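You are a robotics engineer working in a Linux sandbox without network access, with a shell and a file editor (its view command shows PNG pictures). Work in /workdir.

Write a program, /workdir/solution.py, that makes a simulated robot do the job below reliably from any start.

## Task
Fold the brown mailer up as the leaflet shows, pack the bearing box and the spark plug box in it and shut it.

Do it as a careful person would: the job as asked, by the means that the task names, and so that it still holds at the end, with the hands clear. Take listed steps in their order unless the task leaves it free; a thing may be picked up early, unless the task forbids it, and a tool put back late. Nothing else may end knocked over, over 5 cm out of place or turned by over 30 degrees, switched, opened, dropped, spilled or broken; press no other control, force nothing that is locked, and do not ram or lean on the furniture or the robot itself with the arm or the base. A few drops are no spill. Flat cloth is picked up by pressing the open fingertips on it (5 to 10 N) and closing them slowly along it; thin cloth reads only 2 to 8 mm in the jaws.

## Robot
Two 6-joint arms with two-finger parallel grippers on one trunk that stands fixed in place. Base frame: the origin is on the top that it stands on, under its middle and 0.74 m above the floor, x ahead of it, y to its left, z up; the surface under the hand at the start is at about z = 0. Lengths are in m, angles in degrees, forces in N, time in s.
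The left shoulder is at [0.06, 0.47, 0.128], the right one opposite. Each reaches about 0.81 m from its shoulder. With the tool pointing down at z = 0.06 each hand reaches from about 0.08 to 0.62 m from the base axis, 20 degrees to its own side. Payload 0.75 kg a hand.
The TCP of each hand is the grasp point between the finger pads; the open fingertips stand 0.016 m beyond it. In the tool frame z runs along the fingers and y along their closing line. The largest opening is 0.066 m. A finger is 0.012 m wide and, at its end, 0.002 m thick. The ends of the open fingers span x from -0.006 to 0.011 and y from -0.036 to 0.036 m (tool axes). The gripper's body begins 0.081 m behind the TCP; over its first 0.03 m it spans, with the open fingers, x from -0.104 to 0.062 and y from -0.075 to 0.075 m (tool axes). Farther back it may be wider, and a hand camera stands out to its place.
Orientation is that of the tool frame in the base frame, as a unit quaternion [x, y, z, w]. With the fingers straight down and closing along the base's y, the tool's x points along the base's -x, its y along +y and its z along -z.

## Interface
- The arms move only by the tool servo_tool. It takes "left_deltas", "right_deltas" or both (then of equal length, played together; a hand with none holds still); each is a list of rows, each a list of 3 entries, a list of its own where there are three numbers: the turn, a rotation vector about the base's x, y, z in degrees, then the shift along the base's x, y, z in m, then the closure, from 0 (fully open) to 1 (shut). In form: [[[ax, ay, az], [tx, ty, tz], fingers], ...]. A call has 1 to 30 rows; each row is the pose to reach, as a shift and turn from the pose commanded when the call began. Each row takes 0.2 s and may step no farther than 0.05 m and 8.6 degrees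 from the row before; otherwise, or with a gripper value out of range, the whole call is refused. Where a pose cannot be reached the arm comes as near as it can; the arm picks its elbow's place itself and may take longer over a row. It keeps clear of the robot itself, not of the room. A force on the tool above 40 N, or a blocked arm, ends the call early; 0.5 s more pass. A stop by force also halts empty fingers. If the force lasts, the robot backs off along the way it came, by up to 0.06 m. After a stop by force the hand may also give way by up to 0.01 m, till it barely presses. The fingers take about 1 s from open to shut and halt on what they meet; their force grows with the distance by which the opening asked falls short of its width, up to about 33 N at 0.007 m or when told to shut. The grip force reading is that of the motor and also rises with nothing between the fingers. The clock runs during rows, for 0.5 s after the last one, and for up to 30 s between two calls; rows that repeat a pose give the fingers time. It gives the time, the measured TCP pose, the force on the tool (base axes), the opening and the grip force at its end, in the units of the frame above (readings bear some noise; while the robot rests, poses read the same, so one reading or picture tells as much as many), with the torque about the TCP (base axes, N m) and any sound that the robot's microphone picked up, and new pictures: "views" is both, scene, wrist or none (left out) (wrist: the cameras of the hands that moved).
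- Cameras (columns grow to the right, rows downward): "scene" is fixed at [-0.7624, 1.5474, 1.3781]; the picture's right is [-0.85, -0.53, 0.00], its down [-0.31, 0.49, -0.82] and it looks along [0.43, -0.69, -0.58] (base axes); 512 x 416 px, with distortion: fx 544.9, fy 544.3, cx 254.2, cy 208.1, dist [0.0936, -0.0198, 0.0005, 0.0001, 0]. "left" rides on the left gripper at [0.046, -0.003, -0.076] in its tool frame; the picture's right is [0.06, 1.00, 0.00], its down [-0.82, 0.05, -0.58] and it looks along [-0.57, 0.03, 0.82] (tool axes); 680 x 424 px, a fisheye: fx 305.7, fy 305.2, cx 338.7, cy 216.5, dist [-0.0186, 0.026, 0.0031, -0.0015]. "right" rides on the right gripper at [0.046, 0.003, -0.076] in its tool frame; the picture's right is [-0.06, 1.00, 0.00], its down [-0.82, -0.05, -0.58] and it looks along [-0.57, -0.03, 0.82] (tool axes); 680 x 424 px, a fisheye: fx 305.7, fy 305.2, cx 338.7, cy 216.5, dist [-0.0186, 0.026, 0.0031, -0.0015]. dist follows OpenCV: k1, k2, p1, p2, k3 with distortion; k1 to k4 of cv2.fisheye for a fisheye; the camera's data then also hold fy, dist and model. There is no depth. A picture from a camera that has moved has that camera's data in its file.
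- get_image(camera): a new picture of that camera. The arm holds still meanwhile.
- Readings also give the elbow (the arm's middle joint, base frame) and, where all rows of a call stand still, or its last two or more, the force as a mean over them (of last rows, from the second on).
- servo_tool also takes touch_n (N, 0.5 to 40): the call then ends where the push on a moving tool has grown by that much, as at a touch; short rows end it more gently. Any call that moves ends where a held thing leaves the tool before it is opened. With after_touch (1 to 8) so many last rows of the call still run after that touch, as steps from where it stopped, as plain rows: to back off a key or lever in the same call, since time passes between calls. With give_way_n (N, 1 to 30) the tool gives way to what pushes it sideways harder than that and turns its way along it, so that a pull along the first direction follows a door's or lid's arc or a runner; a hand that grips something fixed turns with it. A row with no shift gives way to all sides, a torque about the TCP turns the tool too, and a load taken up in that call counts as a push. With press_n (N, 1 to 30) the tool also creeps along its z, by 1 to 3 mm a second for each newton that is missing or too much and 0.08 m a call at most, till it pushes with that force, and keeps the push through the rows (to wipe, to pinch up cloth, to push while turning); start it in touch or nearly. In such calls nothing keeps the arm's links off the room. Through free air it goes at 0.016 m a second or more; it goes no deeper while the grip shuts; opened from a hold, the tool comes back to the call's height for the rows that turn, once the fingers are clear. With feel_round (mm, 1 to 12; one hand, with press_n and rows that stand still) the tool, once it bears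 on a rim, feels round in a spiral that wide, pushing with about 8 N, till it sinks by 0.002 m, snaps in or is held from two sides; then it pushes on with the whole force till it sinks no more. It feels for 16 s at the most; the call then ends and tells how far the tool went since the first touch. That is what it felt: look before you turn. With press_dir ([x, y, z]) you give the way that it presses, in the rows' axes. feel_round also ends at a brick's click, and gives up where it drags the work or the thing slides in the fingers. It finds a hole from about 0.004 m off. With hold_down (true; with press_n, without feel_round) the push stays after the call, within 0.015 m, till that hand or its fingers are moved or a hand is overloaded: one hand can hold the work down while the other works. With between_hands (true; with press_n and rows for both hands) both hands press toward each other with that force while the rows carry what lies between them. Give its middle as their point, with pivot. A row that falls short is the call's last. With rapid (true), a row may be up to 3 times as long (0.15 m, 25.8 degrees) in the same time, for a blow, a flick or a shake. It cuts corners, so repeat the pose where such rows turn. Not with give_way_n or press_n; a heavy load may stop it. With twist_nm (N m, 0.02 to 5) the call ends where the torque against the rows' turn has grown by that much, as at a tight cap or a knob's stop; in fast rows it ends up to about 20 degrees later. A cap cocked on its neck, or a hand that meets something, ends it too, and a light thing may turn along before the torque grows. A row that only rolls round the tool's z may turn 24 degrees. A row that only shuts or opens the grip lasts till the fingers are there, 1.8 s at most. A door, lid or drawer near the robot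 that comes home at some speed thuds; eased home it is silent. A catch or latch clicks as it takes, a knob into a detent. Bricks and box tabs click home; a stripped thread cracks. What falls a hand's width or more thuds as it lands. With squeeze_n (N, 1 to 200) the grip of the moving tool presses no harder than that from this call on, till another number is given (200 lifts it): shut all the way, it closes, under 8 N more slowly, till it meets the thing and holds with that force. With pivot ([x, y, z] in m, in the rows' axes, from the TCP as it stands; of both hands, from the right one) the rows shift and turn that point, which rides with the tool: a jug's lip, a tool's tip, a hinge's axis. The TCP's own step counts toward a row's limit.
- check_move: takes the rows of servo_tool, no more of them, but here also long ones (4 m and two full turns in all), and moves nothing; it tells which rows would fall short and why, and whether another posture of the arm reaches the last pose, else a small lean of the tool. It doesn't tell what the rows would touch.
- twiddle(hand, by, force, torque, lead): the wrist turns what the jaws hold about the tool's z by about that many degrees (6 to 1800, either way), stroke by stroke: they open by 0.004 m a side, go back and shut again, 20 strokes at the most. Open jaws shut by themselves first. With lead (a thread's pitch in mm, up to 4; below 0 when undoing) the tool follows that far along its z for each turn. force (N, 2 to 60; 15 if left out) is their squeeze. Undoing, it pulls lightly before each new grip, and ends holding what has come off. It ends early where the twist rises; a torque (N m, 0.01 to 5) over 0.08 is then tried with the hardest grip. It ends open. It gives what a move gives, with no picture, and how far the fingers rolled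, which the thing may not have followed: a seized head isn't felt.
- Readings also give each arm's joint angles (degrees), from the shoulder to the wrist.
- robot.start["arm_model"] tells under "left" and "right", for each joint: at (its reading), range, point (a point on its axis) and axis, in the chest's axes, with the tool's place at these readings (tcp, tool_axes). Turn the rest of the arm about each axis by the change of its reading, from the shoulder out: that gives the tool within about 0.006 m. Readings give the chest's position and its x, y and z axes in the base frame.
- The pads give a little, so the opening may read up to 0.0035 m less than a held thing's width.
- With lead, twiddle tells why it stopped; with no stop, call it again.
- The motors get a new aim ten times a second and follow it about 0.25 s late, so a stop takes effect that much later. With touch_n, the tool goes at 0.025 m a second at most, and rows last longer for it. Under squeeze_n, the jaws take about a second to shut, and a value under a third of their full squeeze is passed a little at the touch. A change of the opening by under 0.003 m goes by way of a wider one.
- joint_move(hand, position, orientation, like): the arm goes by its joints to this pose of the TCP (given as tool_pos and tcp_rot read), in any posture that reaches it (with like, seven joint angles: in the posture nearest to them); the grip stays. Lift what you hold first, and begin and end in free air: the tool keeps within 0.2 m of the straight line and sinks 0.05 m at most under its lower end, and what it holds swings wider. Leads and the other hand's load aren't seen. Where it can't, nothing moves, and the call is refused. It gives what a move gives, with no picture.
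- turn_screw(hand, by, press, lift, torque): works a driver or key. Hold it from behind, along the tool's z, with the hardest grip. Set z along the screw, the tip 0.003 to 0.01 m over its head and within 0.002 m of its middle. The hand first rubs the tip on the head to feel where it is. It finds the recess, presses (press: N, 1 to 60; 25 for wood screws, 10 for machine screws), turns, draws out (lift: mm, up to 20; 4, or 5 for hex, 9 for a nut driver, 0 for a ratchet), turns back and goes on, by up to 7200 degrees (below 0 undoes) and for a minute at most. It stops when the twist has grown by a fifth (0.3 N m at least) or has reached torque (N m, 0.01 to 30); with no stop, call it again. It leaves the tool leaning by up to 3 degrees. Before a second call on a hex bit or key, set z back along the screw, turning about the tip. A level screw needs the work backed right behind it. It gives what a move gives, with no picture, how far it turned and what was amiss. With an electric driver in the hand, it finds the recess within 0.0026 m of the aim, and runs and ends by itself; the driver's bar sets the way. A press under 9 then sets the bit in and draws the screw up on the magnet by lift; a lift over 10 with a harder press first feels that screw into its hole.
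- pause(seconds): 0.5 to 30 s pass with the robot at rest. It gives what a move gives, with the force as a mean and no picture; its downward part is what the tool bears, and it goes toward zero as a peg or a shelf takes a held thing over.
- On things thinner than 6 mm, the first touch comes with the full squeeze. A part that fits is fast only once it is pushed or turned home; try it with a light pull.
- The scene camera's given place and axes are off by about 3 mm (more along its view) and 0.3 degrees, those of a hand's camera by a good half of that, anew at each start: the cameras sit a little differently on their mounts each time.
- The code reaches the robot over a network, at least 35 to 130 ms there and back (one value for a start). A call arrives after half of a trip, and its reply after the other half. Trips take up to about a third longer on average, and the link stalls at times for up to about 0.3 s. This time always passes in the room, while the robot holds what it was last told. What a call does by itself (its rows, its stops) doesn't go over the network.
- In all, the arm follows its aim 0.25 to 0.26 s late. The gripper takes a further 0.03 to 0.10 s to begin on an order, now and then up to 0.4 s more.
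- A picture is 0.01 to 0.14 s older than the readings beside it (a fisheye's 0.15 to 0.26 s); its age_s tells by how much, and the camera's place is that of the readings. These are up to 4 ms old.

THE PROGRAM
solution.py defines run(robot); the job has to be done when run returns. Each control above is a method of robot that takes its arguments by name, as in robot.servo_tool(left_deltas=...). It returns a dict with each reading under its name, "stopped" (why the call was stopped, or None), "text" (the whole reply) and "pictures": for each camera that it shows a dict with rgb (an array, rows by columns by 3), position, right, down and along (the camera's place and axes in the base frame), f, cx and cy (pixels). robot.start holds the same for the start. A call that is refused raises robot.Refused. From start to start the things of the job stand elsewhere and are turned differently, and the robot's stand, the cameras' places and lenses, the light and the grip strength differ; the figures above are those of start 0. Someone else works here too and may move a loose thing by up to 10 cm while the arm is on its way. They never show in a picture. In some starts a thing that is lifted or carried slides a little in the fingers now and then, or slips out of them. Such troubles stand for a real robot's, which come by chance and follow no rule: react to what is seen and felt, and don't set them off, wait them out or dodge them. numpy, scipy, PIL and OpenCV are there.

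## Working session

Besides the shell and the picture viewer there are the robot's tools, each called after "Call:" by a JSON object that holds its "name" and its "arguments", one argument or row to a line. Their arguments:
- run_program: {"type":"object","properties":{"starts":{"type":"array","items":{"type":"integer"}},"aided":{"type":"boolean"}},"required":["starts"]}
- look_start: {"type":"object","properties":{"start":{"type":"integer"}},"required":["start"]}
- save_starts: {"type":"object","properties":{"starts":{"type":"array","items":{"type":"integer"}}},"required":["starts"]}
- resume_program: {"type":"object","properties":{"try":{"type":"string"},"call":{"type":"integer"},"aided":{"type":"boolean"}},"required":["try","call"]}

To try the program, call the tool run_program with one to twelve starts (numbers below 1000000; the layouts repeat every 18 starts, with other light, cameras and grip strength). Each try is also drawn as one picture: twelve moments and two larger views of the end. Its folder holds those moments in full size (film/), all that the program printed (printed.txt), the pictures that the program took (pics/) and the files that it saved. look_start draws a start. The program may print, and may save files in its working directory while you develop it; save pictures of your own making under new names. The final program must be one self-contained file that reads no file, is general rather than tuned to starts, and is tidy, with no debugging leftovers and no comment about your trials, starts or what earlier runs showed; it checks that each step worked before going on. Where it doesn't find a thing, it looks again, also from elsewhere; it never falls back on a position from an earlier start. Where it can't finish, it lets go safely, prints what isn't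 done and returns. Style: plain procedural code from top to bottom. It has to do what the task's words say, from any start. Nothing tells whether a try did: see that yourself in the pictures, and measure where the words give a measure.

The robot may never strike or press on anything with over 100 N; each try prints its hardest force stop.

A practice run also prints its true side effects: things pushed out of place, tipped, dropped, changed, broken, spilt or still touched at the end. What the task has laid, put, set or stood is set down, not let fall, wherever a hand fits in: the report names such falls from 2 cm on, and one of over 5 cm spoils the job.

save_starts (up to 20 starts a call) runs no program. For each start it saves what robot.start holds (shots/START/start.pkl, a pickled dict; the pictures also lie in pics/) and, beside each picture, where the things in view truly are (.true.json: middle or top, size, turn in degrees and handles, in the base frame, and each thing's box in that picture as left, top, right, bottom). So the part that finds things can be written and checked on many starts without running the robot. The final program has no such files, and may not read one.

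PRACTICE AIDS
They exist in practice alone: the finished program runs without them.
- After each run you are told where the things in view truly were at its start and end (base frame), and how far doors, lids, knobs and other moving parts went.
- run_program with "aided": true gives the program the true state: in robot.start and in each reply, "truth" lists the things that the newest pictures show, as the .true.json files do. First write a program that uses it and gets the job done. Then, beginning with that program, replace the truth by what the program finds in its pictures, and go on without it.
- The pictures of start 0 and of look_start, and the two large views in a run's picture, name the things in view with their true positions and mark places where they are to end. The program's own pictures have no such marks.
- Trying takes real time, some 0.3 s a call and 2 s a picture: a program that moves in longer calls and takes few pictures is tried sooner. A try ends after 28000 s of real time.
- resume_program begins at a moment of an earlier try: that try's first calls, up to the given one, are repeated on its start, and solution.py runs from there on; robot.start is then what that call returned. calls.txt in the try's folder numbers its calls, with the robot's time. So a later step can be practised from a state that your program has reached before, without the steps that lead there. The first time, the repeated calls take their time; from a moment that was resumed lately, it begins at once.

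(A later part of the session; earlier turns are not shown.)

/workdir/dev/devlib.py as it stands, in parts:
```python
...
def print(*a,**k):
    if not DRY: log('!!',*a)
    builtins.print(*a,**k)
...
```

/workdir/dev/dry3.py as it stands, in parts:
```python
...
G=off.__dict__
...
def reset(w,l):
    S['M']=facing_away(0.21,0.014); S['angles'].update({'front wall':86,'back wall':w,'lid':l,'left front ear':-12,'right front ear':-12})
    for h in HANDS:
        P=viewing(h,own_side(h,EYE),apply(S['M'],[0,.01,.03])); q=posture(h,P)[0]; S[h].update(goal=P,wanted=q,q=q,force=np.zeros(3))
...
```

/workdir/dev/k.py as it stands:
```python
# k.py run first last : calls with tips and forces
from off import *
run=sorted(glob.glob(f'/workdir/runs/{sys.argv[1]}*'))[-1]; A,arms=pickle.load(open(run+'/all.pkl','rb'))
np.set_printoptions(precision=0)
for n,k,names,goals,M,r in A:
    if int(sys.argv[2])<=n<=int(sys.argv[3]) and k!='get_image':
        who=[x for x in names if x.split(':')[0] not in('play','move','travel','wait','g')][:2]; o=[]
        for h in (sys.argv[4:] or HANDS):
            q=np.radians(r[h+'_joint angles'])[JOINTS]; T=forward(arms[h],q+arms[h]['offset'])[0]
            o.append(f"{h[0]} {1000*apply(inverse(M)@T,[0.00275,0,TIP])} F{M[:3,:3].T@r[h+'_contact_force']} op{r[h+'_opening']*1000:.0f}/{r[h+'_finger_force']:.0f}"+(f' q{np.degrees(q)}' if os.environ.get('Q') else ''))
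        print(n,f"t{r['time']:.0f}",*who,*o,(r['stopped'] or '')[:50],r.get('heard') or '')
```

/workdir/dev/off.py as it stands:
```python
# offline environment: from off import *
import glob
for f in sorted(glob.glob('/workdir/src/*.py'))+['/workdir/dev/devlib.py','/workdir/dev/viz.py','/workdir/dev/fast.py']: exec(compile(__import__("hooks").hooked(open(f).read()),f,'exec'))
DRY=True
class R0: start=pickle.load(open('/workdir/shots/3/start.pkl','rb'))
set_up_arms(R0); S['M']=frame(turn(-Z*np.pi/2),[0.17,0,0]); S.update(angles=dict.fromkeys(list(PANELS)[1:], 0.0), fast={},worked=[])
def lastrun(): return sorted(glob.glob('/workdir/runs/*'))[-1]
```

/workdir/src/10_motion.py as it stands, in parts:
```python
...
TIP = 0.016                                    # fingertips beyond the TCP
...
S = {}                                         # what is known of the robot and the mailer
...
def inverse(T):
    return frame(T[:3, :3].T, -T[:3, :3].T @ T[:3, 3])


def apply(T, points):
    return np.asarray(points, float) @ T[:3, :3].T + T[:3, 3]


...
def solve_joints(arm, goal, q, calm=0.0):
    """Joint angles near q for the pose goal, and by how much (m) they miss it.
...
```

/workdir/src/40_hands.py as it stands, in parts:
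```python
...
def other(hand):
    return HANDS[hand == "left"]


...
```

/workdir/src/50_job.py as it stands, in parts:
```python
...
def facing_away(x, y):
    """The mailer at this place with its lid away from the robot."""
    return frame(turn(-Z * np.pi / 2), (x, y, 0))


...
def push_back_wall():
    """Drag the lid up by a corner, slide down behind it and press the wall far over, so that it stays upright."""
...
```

```bash
cd /workdir/dev; Q=1 python3 k.py 105_start96 229 236 | cut -c1-250;  Q=1 python3 k.py 105_start96 267 273 | cut -c1-250; ls ../runs/105_start96/film; cat > t76.py <<'E'
import sys
sys.argv=['x']
exec(open('dry3.py').read().split('for st in')[0])
def dplay2(paths,**kw):
    for hand,path in paths.items():
        arm=S[hand]; q=arm['wanted']+arm['offset']; oh=other(hand)
        for k,(pose,f,op) in enumerate(path):
            q,bad=solve_joints(arm,pose,q,calm=0.015)
            if len(path)>40 and hand=='left' and k%2==0 and np.any(f):
                tip=1000*apply(inverse(S['M'])@pose,[0.00275,0,TIP])
                print(k,tip.round(),(S['M'][:3,:3].T@f).round(1),np.degrees(q).round())
        arm.update(goal=pose,force=f,wanted=q-arm['offset'],q=q-arm['offset'],asked=op,opening=op)
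G['play']=dplay2
reset(43,18); S['M']=facing_away(0.21,0.07); push_back_wall()
E
python3 t76.py; sed -n 1,60p viz.py
```

```text
229 t582 hold_down:1038 hold_flat_side:1046 l [-120.  -40.  177.] F[-1.  0.  1.] op66/0 q[ 68. -10. 108.   1.  84.  -2.] r [152.  -0.   6.] F[ 5. -2. 19.] op66/0 q[  57.   11.  135.   99.   23. -123.]  
230 t588 push_back_wall:1301 raise_back_wall:1320 l [-112.  190.  153.] F[-1. -5. -1.] op0/24 q[  27.   27.   69.   30.  102. -153.] r [151.   0.   7.] F[ 4. -3. 23.] op66/0 q[  57.   11.  135.  100.   23. -124.]  
231 t590 push_back_wall:1302 raise_back_wall:1320 l [-99. 166. 104.] F[ 2.  5. -0.] op0/24 q[  29.   27.   79.   30.   92. -155.] r [151.   0.   7.] F[ 4. -3. 23.] op66/0 q[  57.   11.  135.  100.   23. -124.]  
233 t596 push_back_wall:1303 raise_back_wall:1320 l [-53. 100.  43.] F[-16.  -8.   4.] op0/25 q[  40.   30.   85.   30.   85. -148.] r [151.   0.   7.] F[ 5. -2. 24.] op66/0 q[  57.   11.  135.  100.   23. -124.]  
234 t600 push_back_wall:1303 raise_back_wall:1320 l [-5. 39. 55.] F[-1.  1.  3.] op0/0 q[  49.   26.   90.   34.   77. -143.] r [152.   0.   7.] F[ 3. -1.  2.] op66/0 q[  57.   10.  135.  100.   23. -124.] stopped in row 20 (left hand): the force on 
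235 t602 take_up_again:214 l [-5. 39. 55.] F[-1.  1.  3.] op0/0 q[  49.   26.   90.   34.   78. -143.] r [152.   0.   6.] F[ 3. -2. 15.] op66/0 q[  57.   10.  135.  101.   23. -125.]  
236 t603 withdraw:1083 carry_out:1787 l [-5. 41. 63.] F[5. 9. 4.] op0/0 q[  49.   25.   89.   33.   78. -142.] r [152.  -0.   7.] F[ 5. -4. 18.] op66/0 q[  57.   10.  135.  100.   23. -124.]  
267 t680 hold_down:1038 hold_flat_side:1046 l [-121.  -37.  178.] F[1. 1. 0.] op66/0 q[ 68. -10. 108.   0.  84.  -2.] r [151.   0.   6.] F[ 1. -2. 18.] op66/0 q[  57.   11.  135.  100.   23. -124.]  
268 t686 push_back_wall:1301 raise_back_wall:1320 l [-113.  173.  164.] F[-0. -4. -2.] op0/23 q[  28.   23.   74.   30.  101. -152.] r [151.   1.   7.] F[ 3. -2. 20.] op66/0 q[  57.   11.  135.   99.   23. -124.]  
269 t688 push_back_wall:1302 raise_back_wall:1320 l [-98. 152. 117.] F[ 2.  2. -2.] op0/23 q[  30.   23.   83.   30.   92. -154.] r [151.   1.   7.] F[ 2. -3. 21.] op66/0 q[  57.   11.  135.   99.   23. -124.]  
271 t692 push_back_wall:1303 raise_back_wall:1320 l [-66.  86.  55.] F[-16.  -7.   6.] op0/22 q[  40.   26.   91.   30.   84. -148.] r [151.   1.   7.] F[ 2. -2. 20.] op66/0 q[  57.   11.  135.   99.   23. -124.]  
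272 t696 push_back_wall:1303 raise_back_wall:1320 l [-6. 42. 51.] F[-5. -1.  1.] op0/0 q[  49.   26.   91.   33.   77. -142.] r [151.  -0.   7.] F[ 3. -1.  2.] op66/0 q[  57.   10.  135.   99.   23. -123.] stopped in row 19 (left hand): the force on 
273 t699 take_up_again:214 l [-6. 42. 51.] F[-5. -1.  2.] op0/0 q[  49.   26.   91.   33.   77. -142.] r [152.   0.   6.] F[-1. -2. 14.] op66/0 q[  57.   11.  135.  101.   23. -125.]  
00_479s.png
01_535s.png
02_595s.png
03_663s.png
04_741s.png
05_826s.png
06_921s.png
07_1021s.png
08_1141s.png
09_1271s.png
10_1418s.png
11_1541s.png
0 [-98. 160. 112.] [ 0.  -0.5  0. ] [  30.   25.   81.   29.   90. -154.]
2 [-98. 147. 116.] [ 0.  -1.5  0. ] [  31.   22.   84.   30.   89. -154.]
4 [-96. 138. 112.] [ 0.  -1.9  0. ] [  32.   21.   87.   30.   87. -154.]
6 [-93. 132. 100.] [ 0.  -1.6  0.1] [  33.   21.   89.   30.   85. -155.]
8 [-91. 126.  87.] [-0.  -1.4  0.2] [  33.   22.   91.   30.   82. -155.]
10 [-88. 120.  75.] [ 0.  -1.2  0.3] [  34.   22.   93.   31.   80. -156.]
12 [-85. 115.  63.] [ 0.  -0.9  0.3] [  35.   22.   95.   31.   78. -157.]
14 [-81. 109.  52.] [-0.  -1.1  0.8] [  36.   25.   93.   30.   79. -154.]
16 [-77. 102.  40.] [ 0.  -1.3  1.2] [  38.   28.   91.   29.   81. -151.]
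18 [-68.  98.  35.] [ 0.  -1.5  1.4] [  39.   29.   89.   28.   82. -149.]
20 [-55.  96.  38.] [-0.  -1.8  1.4] [  41.   30.   87.   29.   82. -147.]
22 [-42.  94.  40.] [ 0.  -2.1  1.4] [  42.   31.   85.   29.   83. -145.]
24 [-28.  91.  42.] [-0.  -2.4  1.4] [  44.   32.   82.   29.   83. -143.]
26 [-15.  89.  45.] [ 0.  -2.6  1.5] [  45.   34.   80.   30.   84. -142.]
28 [-11.  77.  48.] [ 0.  -3.3  0.7] [  46.   33.   81.   30.   83. -141.]
30 [-6. 66. 50.] [ 0.  -3.9 -0.1] [  47.   31.   82.   31.   82. -140.]
32 [-2. 54. 53.] [ 0.  -4.5 -0.9] [  49.   30.   84.   31.   81. -139.]
34 [-0. 42. 52.] [ 0.  -4.6 -1.8] [  50.   29.   86.   31.   80. -138.]
36 [-0. 29. 48.] [ 0.  -4.1 -2.9] [  51.   28.   88.   32.   78. -138.]
38 [-0. 20. 39.] [-0.  -3.8 -4.5] [  52.   28.   91.   32.   76. -139.]
40 [ 0. 11. 30.] [ 0.  -3.5 -6.1] [  53.   28.   93.   33.   74. -139.]
# DEV: clearance + drawing (mm, mailer frame)
from scipy.spatial import ConvexHull
def _box(x,y,z): return np.array([(a,b,c) for a in x for b in y for c in z],float)
def grip_parts(o):
    P_={}
    for s in (1,-1):
        f=np.concatenate([_box(x,[s*(o/2+y[0]),s*(o/2+y[1])],[z]) for z,x,y in ((16,(-3,8.5),(0,2)),(-20,(-17,15),(3.5,19)),(-45,(-26,22),(6,25)))])
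        P_['finger%+d'%s]=f; P_['root%+d'%s]=_box((-26,27),(s*(o/2+6),s*(o/2+25)),(-36,-81))
    P_.update(rail=_box((-28,25),(-75,75),(-102,-81)),motor=_box((-40,15),(-30,30),(-135,-95)),bracket=_box((-112,-40),(-22,22),(-135,-97)),cam=_box((25,62),(-13,13),(-93,-73)),wrist=_box((-38,38),(-38,38),(-225,-135)))
    return P_
def to_mm(T):
    T=inverse(S['M'])@T; T[:3,3]*=1000; return T
def _rod(a,b,r):
    z=unit(b-a); x=unit(np.cross(z,[0.3,0.2,1])); y=np.cross(z,x)
    return np.array([p+r*(np.cos(t)*x+np.sin(t)*y) for p in (a,b) for t in np.arange(8)*np.pi/4])
def arm_solids(hand,pose=None,opening=None):
    arm=S[hand]; q=arm['q']+arm['offset']; bad=0
    if pose is not None: q,bad=solve_joints(arm,pose,q)
    T,pts,_=forward(arm,q); o=(arm['opening'] if opening is None else opening)*1000
    G={k:apply(to_mm(T),v) for k,v in grip_parts(o).items()}; pts=apply(inverse(S['M']),pts)*1000
    G['forearm']=_rod(pts[2],pts[4],28)
    return G,q,bad
def mailer_solids(ang):
    F=panel_frames(ang); return {n:apply(F[n],[(u,v,z) for z in (0,3) for u,v in PANELS[n][3]]) for n in PANELS}
def mast_solids():
    f=lambda p:apply(inverse(S['M']),p)*1000
    return {'leaflet':f(np.array([(0.465+0.58*z+d,y,z) for y in (-0.3,0.2) for z in (0,0.27) for d in (0,0.1)])),'mastfoot':_rod(f([0,0,0.004]),f([0,0,0.09]),48),'mast':_rod(f([0,0,0.09]),f([-0.08,0,0.5]),30)}
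def _hull(P_):
    h=ConvexHull(P_); E=set()
    for i,(s,nb) in enumerate(zip(h.simplices,h.neighbors)):
        for k in range(3):
            if h.equations[i,:3]@h.equations[nb[k],:3]<0.9999: E.add(tuple(sorted(np.delete(s,k))))
    pts=np.concatenate([np.linspace(P_[a],P_[b],int(np.linalg.norm(P_[a]-P_[b])/4)+2) for a,b in E])
    return h,pts,E
def gaps(A,B,lim=15):
    HA={k:_hull(v) for k,v in A.items()}; HB={k:_hull(v) for k,v in B.items()}; out={}
    sd=lambda h,p:(p@h.equations[:,:3].T+h.equations[:,3]).max(1).min()
    for b,(hb,pb,_) in HB.items():
        d,a=min((min(sd(ha,pb),sd(hb,pa)),a) for a,(ha,pa,_) in HA.items())
        if d<lim: out[b]=f'{a}:{d:.0f}'
    return out
def clear(hand,pose,opening,ang,other=None,lim=12):
    G,q,bad=arm_solids(hand,pose,opening); B={**mailer_solids(ang),**mast_solids()}
    if other: B.update({'o_'+k:v for k,v in arm_solids(*other)[0].items()})
    low=min((v[:,2].min(),k) for k,v in G.items() if 'finger' not in k)
    return f"q={np.degrees(q).round()} {'UNREACH %.0f'%(bad*1000) if bad>1e-3 else ''} low={low[1]}:{low[0]:.0f} {gaps(G,B,lim)}"
def draw(groups,views=((0,0),(90,0),(-35,35)),size=420,span=420,centre=(0,20,90),label=''):
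    ims=[]
    for az,el in views:
        a,e=np.radians([az,el]); r=np.array([np.cos(a),np.sin(a),0]); f=np.array([-np.sin(a)*np.cos(e),np.cos(a)*np.cos(e),-np.sin(e)]); up=np.cross(r,f)
        im=np.full((size,size,3),245,np.uint8); zb=np.full((size,size),1e9); k=size/span; yy,xx=np.mgrid[:size,:size]
        pr=lambda p:np.c_[(p-centre)@r*k+size/2,size/2-(p-centre)@up*k,(p-centre)@f]
        for G,col in groups:
            for P_ in G.values():
                h=ConvexHull(P_); Q=pr(P_)
                for s,eq in zip(h.simplices,h.equations):
                    if eq[:3]@f>-1e-3: continue
                    m=np.zeros((size,size),np.uint8); cv2.fillConvexPoly(m,(Q[s,:2]*16).astype(np.int32),1,8,4); m=m>0
                    c=np.linalg.lstsq(np.c_[Q[s,:2],np.ones(3)],Q[s,2],rcond=None)[0]; z=np.clip(c[0]*xx[m]+c[1]*yy[m]+c[2],Q[s,2].min(),Q[s,2].max())
                    w=z<zb[m]; Y_,X_=yy[m][w],xx[m][w]; zb[Y_,X_]=z[w]; im[Y_,X_]=np.array(col)*(0.6+0.4*abs(eq[:3]@unit([0.3,-0.5,0.8])))
```

```bash
cd /workdir; ls; ls src old; diff <(cat old/s101/*.py) old/solution_101.py && echo same; diff <(cat src/*.py) old/solution_101.py
```

```text
__pycache__
dev
old
pics
runs
shots
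solution.py
src
start0
view
old:
10_motion.py
20_mailer.py
40_hands.py
50_job.py
aided_override.py
devlib.py
dry.py
s068
s071
s074
s080
s085
s092
s101
solution_092.py
solution_101.py
src_066

src:
10_motion.py
20_mailer.py
30_sight.py
32_mailer_sight.py
33_box_sight.py
35_look.py
40_hands.py
50_job.py
same
603,604c603
<     lid = guess[ANGLES][FLAPS.index("lid")]
<     total = 1000 * min(gap_of(guess) + 2, 3 * (lid + 21), 0)   # the lid neither sinks into the mailer nor hangs far back
---
>     total = 1000 * min(gap_of(guess) + 2, 0)   # the lid cannot sink into the mailer
724,727d722
< def way_to(guess, angles):
<     return bending_way(guess, {flap: angle - guess[ANGLES][FLAPS.index(flap)] for flap, angle in angles.items()})
< 
< 
765c760
<     hoped = way_to(guess, expected)
---
>     hoped = bending_way(guess, {flap: angle - S["angles"][flap] for flap, angle in expected.items()})
769,771d763
<     if {"back wall", "lid"} <= expected.keys() and not S["fast"]:     # the lid may have bent instead of the wall
<         bent = [way_to(guess, {"back wall": 28, "lid": lid}) for lid in (70, 85, 100, 115)]
<         guess = best_of(pictures, guess, [0, *bent], True)
778c770
<     hoped = way_to(guess, expected)
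---
>     hoped = bending_way(guess, {flap: angle - S["angles"][flap] for flap, angle in expected.items()})
1277,1278c1269,1270
< def push_back_wall():
<     """Drag the lid up by a corner, slide down behind it and press the wall far over, so that it stays upright."""
---
> def raise_back_wall():
>     place(0.21, 0.07)
1290,1291c1282,1283
<     def on_wall(wall, force, u=0):
<         return push_stop("back wall", (u, 110), {"back wall": wall}, slanted, force)
---
>     def on_wall(wall, force):
>         return push_stop("back wall", (0, 110), {"back wall": wall}, slanted, force)
1295,1298d1286
<     if wall < 36:
<         down = [drag(55, 26, 2), on_lid(80, 26, (-85, 190), upright, 2), on_lid(95, 18, (-50, 140), slanted, 3)]
<     else:                                      # half up already: get below the lid's crease before pushing on
<         down = [on_lid(wall + 2, lid + 8, (-85, 140), upright, 1), on_wall(wall + 2, 2, -75), on_wall(wall + 18, 3, -15)]
1301c1289,1290
<     move("left", drag(wall + 2, lid + 8, 2), *down, on_wall(105, 5), on_wall(125, 5), on_wall(150, 7), step=0.007)
---
>     move("left", drag(wall + 2, lid + 8, 2), drag(max(wall + 4, 55), 26, 2), on_lid(80, 26, (-85, 190), upright, 2),
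>          on_lid(95, 18, (-50, 140), slanted, 3), on_wall(105, 5), on_wall(125, 5), on_wall(150, 7), step=0.007)
1310,1323d1298
< def lid_bent_over():
<     """Whether the lid's crease has given way instead of the back wall's."""
<     return S["angles"]["lid"] > max(35, 80 - S["angles"]["back wall"])
< 
< 
< def raise_back_wall():
<     if not lid_bent_over():
<         place(0.21, 0.07)
<         push_back_wall()
<     if lid_bent_over():
<         place(0.22, 0)
<         erect_back_wall("left", 160, 45)
< 
< 
1360c1335
< def erect_back_wall(hand, v=137, slant=68):
---
> def erect_back_wall(hand):
1365c1340
<         return flap_grasp(hand, "lid", (71 * SIDE[hand], v), {"back wall": wall, "lid": lid}, slant)
---
>         return flap_grasp(hand, "lid", (71 * SIDE[hand], 137), {"back wall": wall, "lid": lid}, 68)
1367,1368c1342
<     seen = S["angles"]["back wall"], S["angles"]["lid"]
<     begin, *between, end = [at(*angles) for angles in np.linspace(seen, (93, -15), 2 + int(abs(93 - seen[0]) / 22))]
---
>     begin = at(S["angles"]["back wall"], S["angles"]["lid"])
1373c1347
<     move(hand, *[pushing(pose, -Y * 4) for pose in (*between, end)], step=0.003, rest=12)
---
>     move(hand, pushing(at(93, -15), -Y * 4), step=0.003, rest=12)
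```

```bash
cd /workdir; sed -n 1,260p src/50_job.py
```

```text
# ---------------------------------------------------------------- moving the blank

SPOTS = [("inner wall", 175, 0), ("inner wall", 205, 0), ("back ear", 118, 85), ("front ear", 118, -85),
         ("lid wing", 108, 180), ("tuck flap", 40, 258), ("front wall", 45, -92)]


def flat_spots():
    """Spots (m) to press on, where card still lies on the bench."""
    frames = panel_frames(S["angles"])
    spots = np.array([apply(frames[flap if flap in frames else f"{hand} {flap}"], (u * SIDE[hand], v, 0))
                      for flap, u, v in SPOTS for hand in HANDS])
    return spots[spots[:, 2] < 8] * (0.001, 0.001, 0)


def facing_away(x, y):
    """The mailer at this place with its lid away from the robot."""
    return frame(turn(-Z * np.pi / 2), (x, y, 0))


def off_by(goal):
    return (np.linalg.norm(apply(goal, MIDDLE) - apply(S["M"], MIDDLE)),
            turn_vector(goal[:3, :3] @ S["M"][:3, :3].T)[2])


def lies_near(goal, reach, degrees):
    distance, angle = off_by(goal)
    return distance < reach and abs(angle) < np.radians(degrees)


def may_press(hand, points):
    """Whether a hand can press at these points, clear of the mast, its own foot and the other arm."""
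    x, y = points[:, 0], -SIDE[hand] * points[:, 1]
    return ((y > np.interp(x, (0.17, 0.22), (0.085, -0.07))) & (-0.02 < x) & (x < 0.33)
            & (np.hypot(x, y) > 0.135) & (np.hypot(x - 0.06, y - 0.47) > 0.235))


def stays_on_card(way, track):
    """For each point of its track, whether a fingertip is still on the blank if it slips ahead by a third of its way."""
    steps = [step @ T[:3, :3] for T, step in zip(way, np.diff(track, axis=0, prepend=track[:1]))]
    slipped = apply(inverse(way[0]), track[0]) + np.cumsum(steps, axis=0) / 3
    return panel_at(1000 * slipped) < len(PANELS)


def slide_blank(goal):
    """One stroke toward goal, with a fingertip of each hand pressed on the blank."""
    distance, angle = off_by(goal)
    steps = [(t, 0) for t in np.linspace(0, 1, int(distance / 0.008) + 2)]
    steps += [(1, t) for t in np.linspace(0, 1, int(abs(angle) / 0.04) + 2)]
    begin, end = apply(S["M"], MIDDLE), apply(goal, MIDDLE)
    way = []
    for shift, swing in steps:
        R = turn(Z * angle * swing * 1.05) @ S["M"][:3, :3]
        way.append(frame(R, begin + (end - begin) * shift * 1.05 - R @ MIDDLE))
    options = []
    for left, right in permutations(np.array([apply(T, flat_spots()) for T in way]).swapaxes(0, 1), 2):
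        fine = may_press("left", left) & may_press("right", right) & (left[:, 1] - right[:, 1] > 0.16)
        fine &= stays_on_card(way, left) & stays_on_card(way, right)
        options.append(([*fine, False].index(False), -abs(np.linalg.norm(left[0] - right[0]) - 0.34), left, right))
    count, _, *tracks = max(options, key=lambda option: option[:2], default=(0, 0))
    if count < 2:
        raise Failed("the blank lies where the hands cannot move it")
    tracks = dict(zip(HANDS, tracks))

    def over(hand, k, height):
        return tip_at(Z * height, pointing(hand, 12, 0, 100), base=frame(goal[:3, :3], tracks[hand][k]))

    def go(rows, height, step, force=0):
        play({hand: fill(hand, [(over(hand, k, height), -Z * force) for k in rows], step) for hand in HANDS})

    play({hand: route(hand, over(hand, 0, 60), 0.0) for hand in HANDS})
    go([0], 11, 0.012)
    go([0], CARD, 0.003, 6)
    go(range(count), CARD, 0.02, 6)
    go([count - 1], 15, 0.004)
    go([count - 1], 60, 0.02)
    S["M"] = way[count - 1]
    look()


def place(x, y):
    goal = facing_away(x, y)
    for _ in range(12):
        if lies_near(goal, 0.015, 5):
            return
        slide_blank(goal)
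    raise Failed("the blank does not come to its place")


def put_back(goal):
    """Should the mailer have been shifted, draw it back by a finished side wall, unless the tuck flap hangs in the way."""
    if S["fast"] and S["angles"]["tuck flap"] < 25 and not lies_near(goal, 0.022, 6):
        hand = max(filter(locked, HANDS), key=lambda hand: abs(apply(S["M"], X * SIDE[hand] * 0.09)[1]))
        hold_wall(hand)
        pose = S[hand]["goal"]
        move(hand, pose, goal @ inverse(S["M"]) @ pose, step=0.006)
        note_place(goal)
        release_wall(hand)
        look()


# ---------------------------------------------------------------- front and back walls, ears

def lies_flat(flap, edge):
    return apply(flap_frame(flap, {}), [*edge, 0])[2] < 18


def lay_finger(hand, flap, edge, out, R):
    """Lay a finger beside a flap's edge, lower than that or on the bench. Gives the pose in which it is under the edge."""
    point = apply(flap_frame(flap, {}), [*edge, 0])
    point[2] = max(point[2] - 20, 4)

    def at(beyond, up=0):
        return finger_at(point + out * beyond + Z * up, R, out, 0.064)

    travel(hand, at(20, 66), 0.064)
    move(hand, at(20, 6), step=0.012)
    settle(hand)
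    move(hand, at(14), step=0.005)
    return at(-18)


def prise_lid(edge, out):
    """Push a finger against the flat lid's cut edge and bend the lid up by friction."""
    def at(bend, beyond, across=0, along=0):
        T = panel_frames({"back wall": bend})["back wall"]
        pose = finger_at(apply(T, [*edge, 0] + out * (beyond + 1)), facing(out, 5 - bend / 3, X), out, 0.06)
        return pushing(pose, T[:3, :3] @ (Z * across - out * along))

    travel("right", raised(at(0, 7)[0], 70), 0.06)
    move("right", raised(at(0, 7)[0], 7), step=0.012)
    settle("right")
    move("right", at(0, 7, -2), at(0, 0, -2, 2), at(0, 0, -2, 12), step=0.002)
    move("right", *[at(bend, 0, 2, 12) for bend in (7, 15, 25, 35, 45)], at(45, 0), at(45, 20), step=0.006)


def start_back_wall():
    """Lift the lid by a corner, so that the blank can go farther out without meeting anything."""
    place(0.11, 0.05)
    hold_down("left", (8, 13, CARD), pointing("left", 19, -27, -88), 15)
    edge, out = (98, 216.5), unit([0.33, 0.944, 0])
    R, spot = facing(out, 40, X), np.add(edge, -24 * out[:2])

    def at(wall, lid, force):
        return finger_stop("lid", spot, {"back wall": wall, "lid": lid}, R, out, 0.064, force)

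    if lies_flat("lid", edge):
        prise_lid(edge, out)
    move("right", lay_finger("right", "lid", edge, out, R), step=0.005)
    move("right", *[at(wall, 17, 3) for wall in (0, 15, 30, 45, 60, 70) if wall > S["angles"]["back wall"] - 10], step=0.006)
    wait(5)
    move("right", at(50, 13, 1), at(30, 9, 0), step=0.008)
    step_away("right", out - 0.3 * Z, 40)
    move("right", raised(S["right"]["goal"], 60))
    let_go("left")
    look({"back wall": 30, "lid": 8})


def raise_front_wall():
    """Pressing the back wall down tips the blank like a seesaw, so that a finger gets under the front wall."""
    place(0.21, 0.05)
    edge, R = (-65, -119.5), facing(-Y, 38, X)

    def on_back_wall(change):
        T = flap_frame("back wall", {"back wall": S["angles"]["back wall"] + change})
        return tip_at(apply(T, [27, 105, CARD]), pointing("right", 19, -18, 98), -T[:3, 2])

    def at(wall, force):
        return hook_stop("front wall", edge, -Y, {"front wall": wall}, R, force)

    under = lay_finger("left", "front wall", edge, -Y, R)
    tipped = lies_flat("front wall", edge)
    if tipped:
        travel("right", backed(on_back_wall(14), 70), 0.0)
        move("right", on_back_wall(14), step=0.012)
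        settle("right")
        move("right", *map(on_back_wall, (0, -10, -20)), step=0.004)
    move("left", under, step=0.005)
    if tipped:
        move("right", *map(on_back_wall, (-10, 0, 14)), backed(on_back_wall(14), 30), step=0.005)
    hold_down("right", (-26, 21, CARD), pointing("right", 22, 20, 96))
    move("left", *[at(wall, 8) for wall in (40, 65, 90, 120, 150) if wall > S["angles"]["front wall"]], step=0.005)
    wait(12)
    move("left", at(120, 4), at(90, 0), at(65, 0), step=0.008)
    move("left", backed(S["left"]["goal"], 70))
    let_go("right")
    look({"front wall": 84})


def push_back_wall():
    """Drag the lid up by a corner, slide down behind it and press the wall far over, so that it stays upright."""
    hold_flat_side("right")
    upright, slanted = pointing("left", 20, 28, 86), pointing("left", 12, 32, 86)

    def drag(wall, lid, force, behind=8):
        T = flap_frame("lid", {"back wall": wall, "lid": lid})
        way = upright[:, 2] if upright[:, 2] @ T[:3, 2] < 0 else T[:3, :3] @ unit([0.33, -0.944, 0])
        return pushing(tip_at(apply(T, [-104, 215, 0]) + way * 20 + Y * behind, upright, -Y), -Y * force)

    def on_lid(wall, lid, spot, R, force):
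        return push_stop("lid", spot, {"back wall": wall, "lid": lid}, R, force)

    def on_wall(wall, force, u=0):
        return push_stop("back wall", (u, 110), {"back wall": wall}, slanted, force)

    wall, lid = S["angles"]["back wall"], S["angles"]["lid"]
    begin = drag(wall, lid, 0, 20)
    if wall < 36:
        down = [drag(55, 26, 2), on_lid(80, 26, (-85, 190), upright, 2), on_lid(95, 18, (-50, 140), slanted, 3)]
    else:                                      # half up already: get below the lid's crease before pushing on
        down = [on_lid(wall + 2, lid + 8, (-85, 140), upright, 1), on_wall(wall + 2, 2, -75), on_wall(wall + 18, 3, -15)]
    travel("left", backed(begin[0], 50), 0.0)
    move("left", begin, step=0.01)
    move("left", drag(wall + 2, lid + 8, 2), *down, on_wall(105, 5), on_wall(125, 5), on_wall(150, 7), step=0.007)
    wait(12)
    move("left", on_wall(130, 4), on_wall(110, 2), on_wall(90, 0), on_wall(70, 0), step=0.008)
    move("left", backed(S["left"]["goal"], 70))
    step_away("left", [-1, 0, 0.4], 170)
    let_go("right")
    look({"back wall": 86, "lid": 13})


def lid_bent_over():
    """Whether the lid's crease has given way instead of the back wall's."""
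    return S["angles"]["lid"] > max(35, 80 - S["angles"]["back wall"])


def raise_back_wall():
    if not lid_bent_over():
        place(0.21, 0.07)
        push_back_wall()
    if lid_bent_over():
        place(0.22, 0)
        erect_back_wall("left", 160, 45)


def fold_ear(hand, end):
    place(0.25, 0)
    s, ear, wall = SIDE[hand], f"{hand} {end} ear", end + " wall"
    hold_base(other(hand))
    first, last = np.array(((52, 20, 89), (53, -24, 89)) if end == "back" else ((52, -15, 120), (48, 15, 80)))
    begin, spot = S["angles"][ear], (127 * s, 74 if end == "back" else -74)

    def at(angle, force, off=0):
        R = pointing(hand, *first + (last - first) * np.clip((angle + 7) / 160, 0, 1))
        standing = np.interp(angle - begin, (0, 35), (S["angles"][wall], 85))
        return push_stop(ear, spot, {ear: angle, wall: standing}, R, force, off)

    travel(hand, backed(at(begin, 0, 14)[0], 70), 0.0)
    move(hand, at(begin, 0, 14), step=0.012)
    move(hand, *[at(angle, 3) for angle in np.linspace(begin + 7, 151, 11)], step=0.006)
    wait(5)
    move(hand, at(130, 1.5), at(110, 0), at(90, 0), at(72, 0), step=0.008)
    move(hand, backed(S[hand]["goal"], 80))
    let_go(other(hand))
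    look({ear: 87, wall: 73})


def erect_front_wall(hand):
```

```bash
cd /workdir; cat src/40_hands.py; cat dev/wall_exp.py dev/b.sh; ls runs | tail -8
```

```text
# ---------------------------------------------------------------- poses about the mailer (mm, degrees, its frame)

def other(hand):
    return HANDS[hand == "left"]


def pointing(hand, out, back, camera):
    """A tool pointing down whose body leans to the hand's own side and to the back.
    Its camera stands at a bearing from that side toward the back."""
    s, bearing = SIDE[hand], np.radians(camera)
    along = [-s * np.tan(np.radians(out)), -np.tan(np.radians(back)), -1]
    return tool_pose(np.zeros(3), along, np.array([s * np.cos(bearing), np.sin(bearing), 0]))[:3, :3]


def facing(out, lean, camera, pitch=0):
    """A tool pointing down whose fingers close along out. It leans toward out and pitches away from its camera."""
    across = np.cross(Z, out)
    R = tool_pose(np.zeros(3), -out * np.tan(np.radians(lean)) - Z, across * np.sign(across @ camera))[:3, :3]
    return R @ turn(Y * np.radians(pitch))


def tip_at(point, R, toward=-Z, opening=0.0, base=None):
    """The pose whose fingertips reach just to this point in the direction toward."""
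    half = np.array([5.75, opening * 500 + 2, 0])
    middle = np.asarray(point, float) - toward * (np.abs(toward @ R) @ half)
    return (S["M"] if base is None else base) @ frame(R, (middle - R @ [2.75, 0, 1000 * TIP]) / 1000)


def finger_at(point, R, side, opening):
    """The pose that has the end of the finger on this side at the point."""
    end = [2.75, np.sign(side @ R[:, 1]) * (opening * 500 + 1), 1000 * TIP]
    return S["M"] @ frame(R, (np.asarray(point, float) - R @ end) / 1000)


def backed(pose, by):
    return pose @ frame(p=-Z * by / 1000)


def above(hand, pose, height):
    """This far (mm) back from a pose, and not so near the arm's own foot that the elbow must lean back."""
    pose = backed(pose, height)
    away = (pose[:3, 3] - S[hand]["points"][0]) * (1, 1, 0)
    return frame(p=unit(away) * max(0, 0.19 - np.linalg.norm(away)) * height / 100) @ pose


def raised(pose, by):
    return frame(p=Z * by / 1000) @ pose


def pushing(pose, force):
    """A stop at which the fingertips exert this force (N)."""
    return pose, S["M"][:3, :3] @ force


def flap_frame(flap, changes):
    """Where a flap lies when these angles differ from those last seen."""
    return panel_frames({**S["angles"], **changes})[flap]


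def side_angles(hand, outer, top, inner):
    return {hand + " outer wall": outer, hand + " wall top": top, hand + " inner wall": inner}


def push_stop(flap, spot, changes, R, force, off=0):
    """The stop at which the shut fingertips push on a spot of a flap's outer face, or stand off it."""
    T = flap_frame(flap, changes)
    return pushing(tip_at(apply(T, [*spot, -off]), R, T[:3, 2]), T[:3, 2] * force)


def finger_stop(flap, spot, changes, R, side, opening, force, off=0):
    """The stop at which one of the open fingers pushes on a spot of a flap's outer face, or stands off it."""
    T = flap_frame(flap, changes)
    return (*pushing(finger_at(apply(T, [*spot, -off]), R, side, opening), T[:3, 2] * force), opening)


def hook_stop(flap, edge, out, changes, R, force, depth=18):
    """The stop at which a finger reaches so deep under a flap's edge: on its pad, or with its end on the face."""
    T = flap_frame(flap, changes)
    way = R[:, 2] if R[:, 2] @ T[:3, 2] < 0 else T[:3, :3] @ -out
    opening = np.interp(T[2, 2], (0.3, 0.7), (0.03, 0.064))
    return (*pushing(finger_at(apply(T, [*edge, 0]) + way * depth, R, out, opening), T[:3, 2] * force), opening)


def wall_stop(hand, v, z, pitch, force=0, lean=0, opening=0.0095, u=94.8):
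    """The stop at which the fingers straddle a side wall, the outer one at u, and press downward."""
    s = SIDE[hand]
    return pushing(finger_at((s * u, v, z), facing(s * X, lean, Y, pitch), s * X, opening), -Z * force)


def flap_grasp(hand, flap, spot, changes, slant):
    """The pose that has a flap of the lid between the fingers, which point toward the lid's crease and inward."""
    s, slant, T = SIDE[hand], np.radians(slant), flap_frame(flap, changes)
    R = T[:3, :3] @ tool_pose(np.zeros(3), [-s * np.sin(slant), -np.cos(slant), 0], s * X)[:3, :3]
    return S["M"] @ frame(R, (apply(T, [*spot, CARD / 2]) - R @ [2.75, 0, 1000 * TIP]) / 1000)


# ---------------------------------------------------------------- holding the mailer and letting go

def hold_down(hand, point, R, force=18, opening=0.0):
    pose = tip_at(point, R, opening=opening)
    travel(hand, backed(pose, 100), opening)
    move(hand, backed(pose, 10), step=0.015)
    settle(hand)
    move(hand, pose, pushing(pose, -Z * force), step=0.003)


def hold_base(hand):
    hold_down(hand, (27 * SIDE[hand], 2, CARD), pointing(hand, 19, -18, 98))


def hold_flat_side(hand):
    hold_down(hand, (150 * SIDE[hand], 0, CARD), pointing(hand, 44, 0, 0), opening=0.064)


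def let_go(hand, by=100):
    pose = S[hand]["goal"]
    play({hand: fill(hand, [pose, raised(pose, 8)], 0.004)})
    move(hand, backed(raised(pose, 8), by), step=0.02)


def hold_wall(hand):
    """Pinch this hand's finished side wall and press it on the bench."""
    pose = wall_stop(hand, -25, 44, 16)[0]
    travel(hand, raised(pose, 76), 0.04)
    move(hand, pose, step=0.012)
    settle(hand)
    move(hand, pose, opening=0.0, rest=4)
    move(hand, pushing(pose, -Z * 10), step=0.003)


def release_wall(hand):
    pose = S[hand]["goal"]
    move(hand, pose)
    move(hand, pose, opening=0.035, rest=4)
    move(hand, raised(pose, 75), step=0.015)


def step_away(hand, way, by):
    move(hand, frame(p=S["M"][:3, :3] @ unit(way) * by / 1000) @ S[hand]["goal"], step=0.008)


def withdraw():
    """Slacken each hand, part its fingers and draw it back out of the work. One that holds the work down goes last."""
    for hand in sorted(HANDS, key=lambda hand: S[hand]["force"].any()):
        start_afresh(hand)
        for way in (partial(above, hand), raised):
            pose = raised(S[hand]["goal"], 4)
            try:
                move(hand, pose, step=0.002, opening=S[hand]["opening"])
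                move(hand, pose, opening=min(max(S[hand]["opening"] + 0.01, 0.025), OPEN_WIDTH), rest=3)
                move(hand, way(pose, 110 if pose[2, 3] < 0.16 else 50 * (pose[2, 3] < 0.22)), step=0.012)
                break
            except Failed as trouble:
                print("drawing back:", trouble)
SPY.clear(); SPY.update(push_back_wall='lid',erect_back_wall='lid')
def experiment(robot):
    restore(robot,'102_start96',CK)
    bend("back wall", 72, raise_back_wall)
    if FULL:
        SPY.clear()
        for hand in ("right", "left"):
            for end in ("back", "front"):
                bend(f"{hand} {end} ear", 72, fold_ear, hand, end)
        for hand in ("right", "left"):
            carry_out(f"lock the {hand} side", lambda: locked(hand), lock_side, hand)
        for name in BOXES:
            carry_out(f"pack the {name}", lambda: packed(name), pack, name)
        carry_out("shut the lid", shut, close_up)
    print(not_done())
CK='184'; FULL=True
#!/bin/bash
# b.sh extra files...
cd /workdir; cat src/*.py dev/devlib.py "$@" dev/main.py | python3 dev/hooks.py > solution.py; python3 -m py_compile solution.py
101_start97
101_start98
101_start99
102_start96
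102_start98
103_start96
104_start96
105_start96
```

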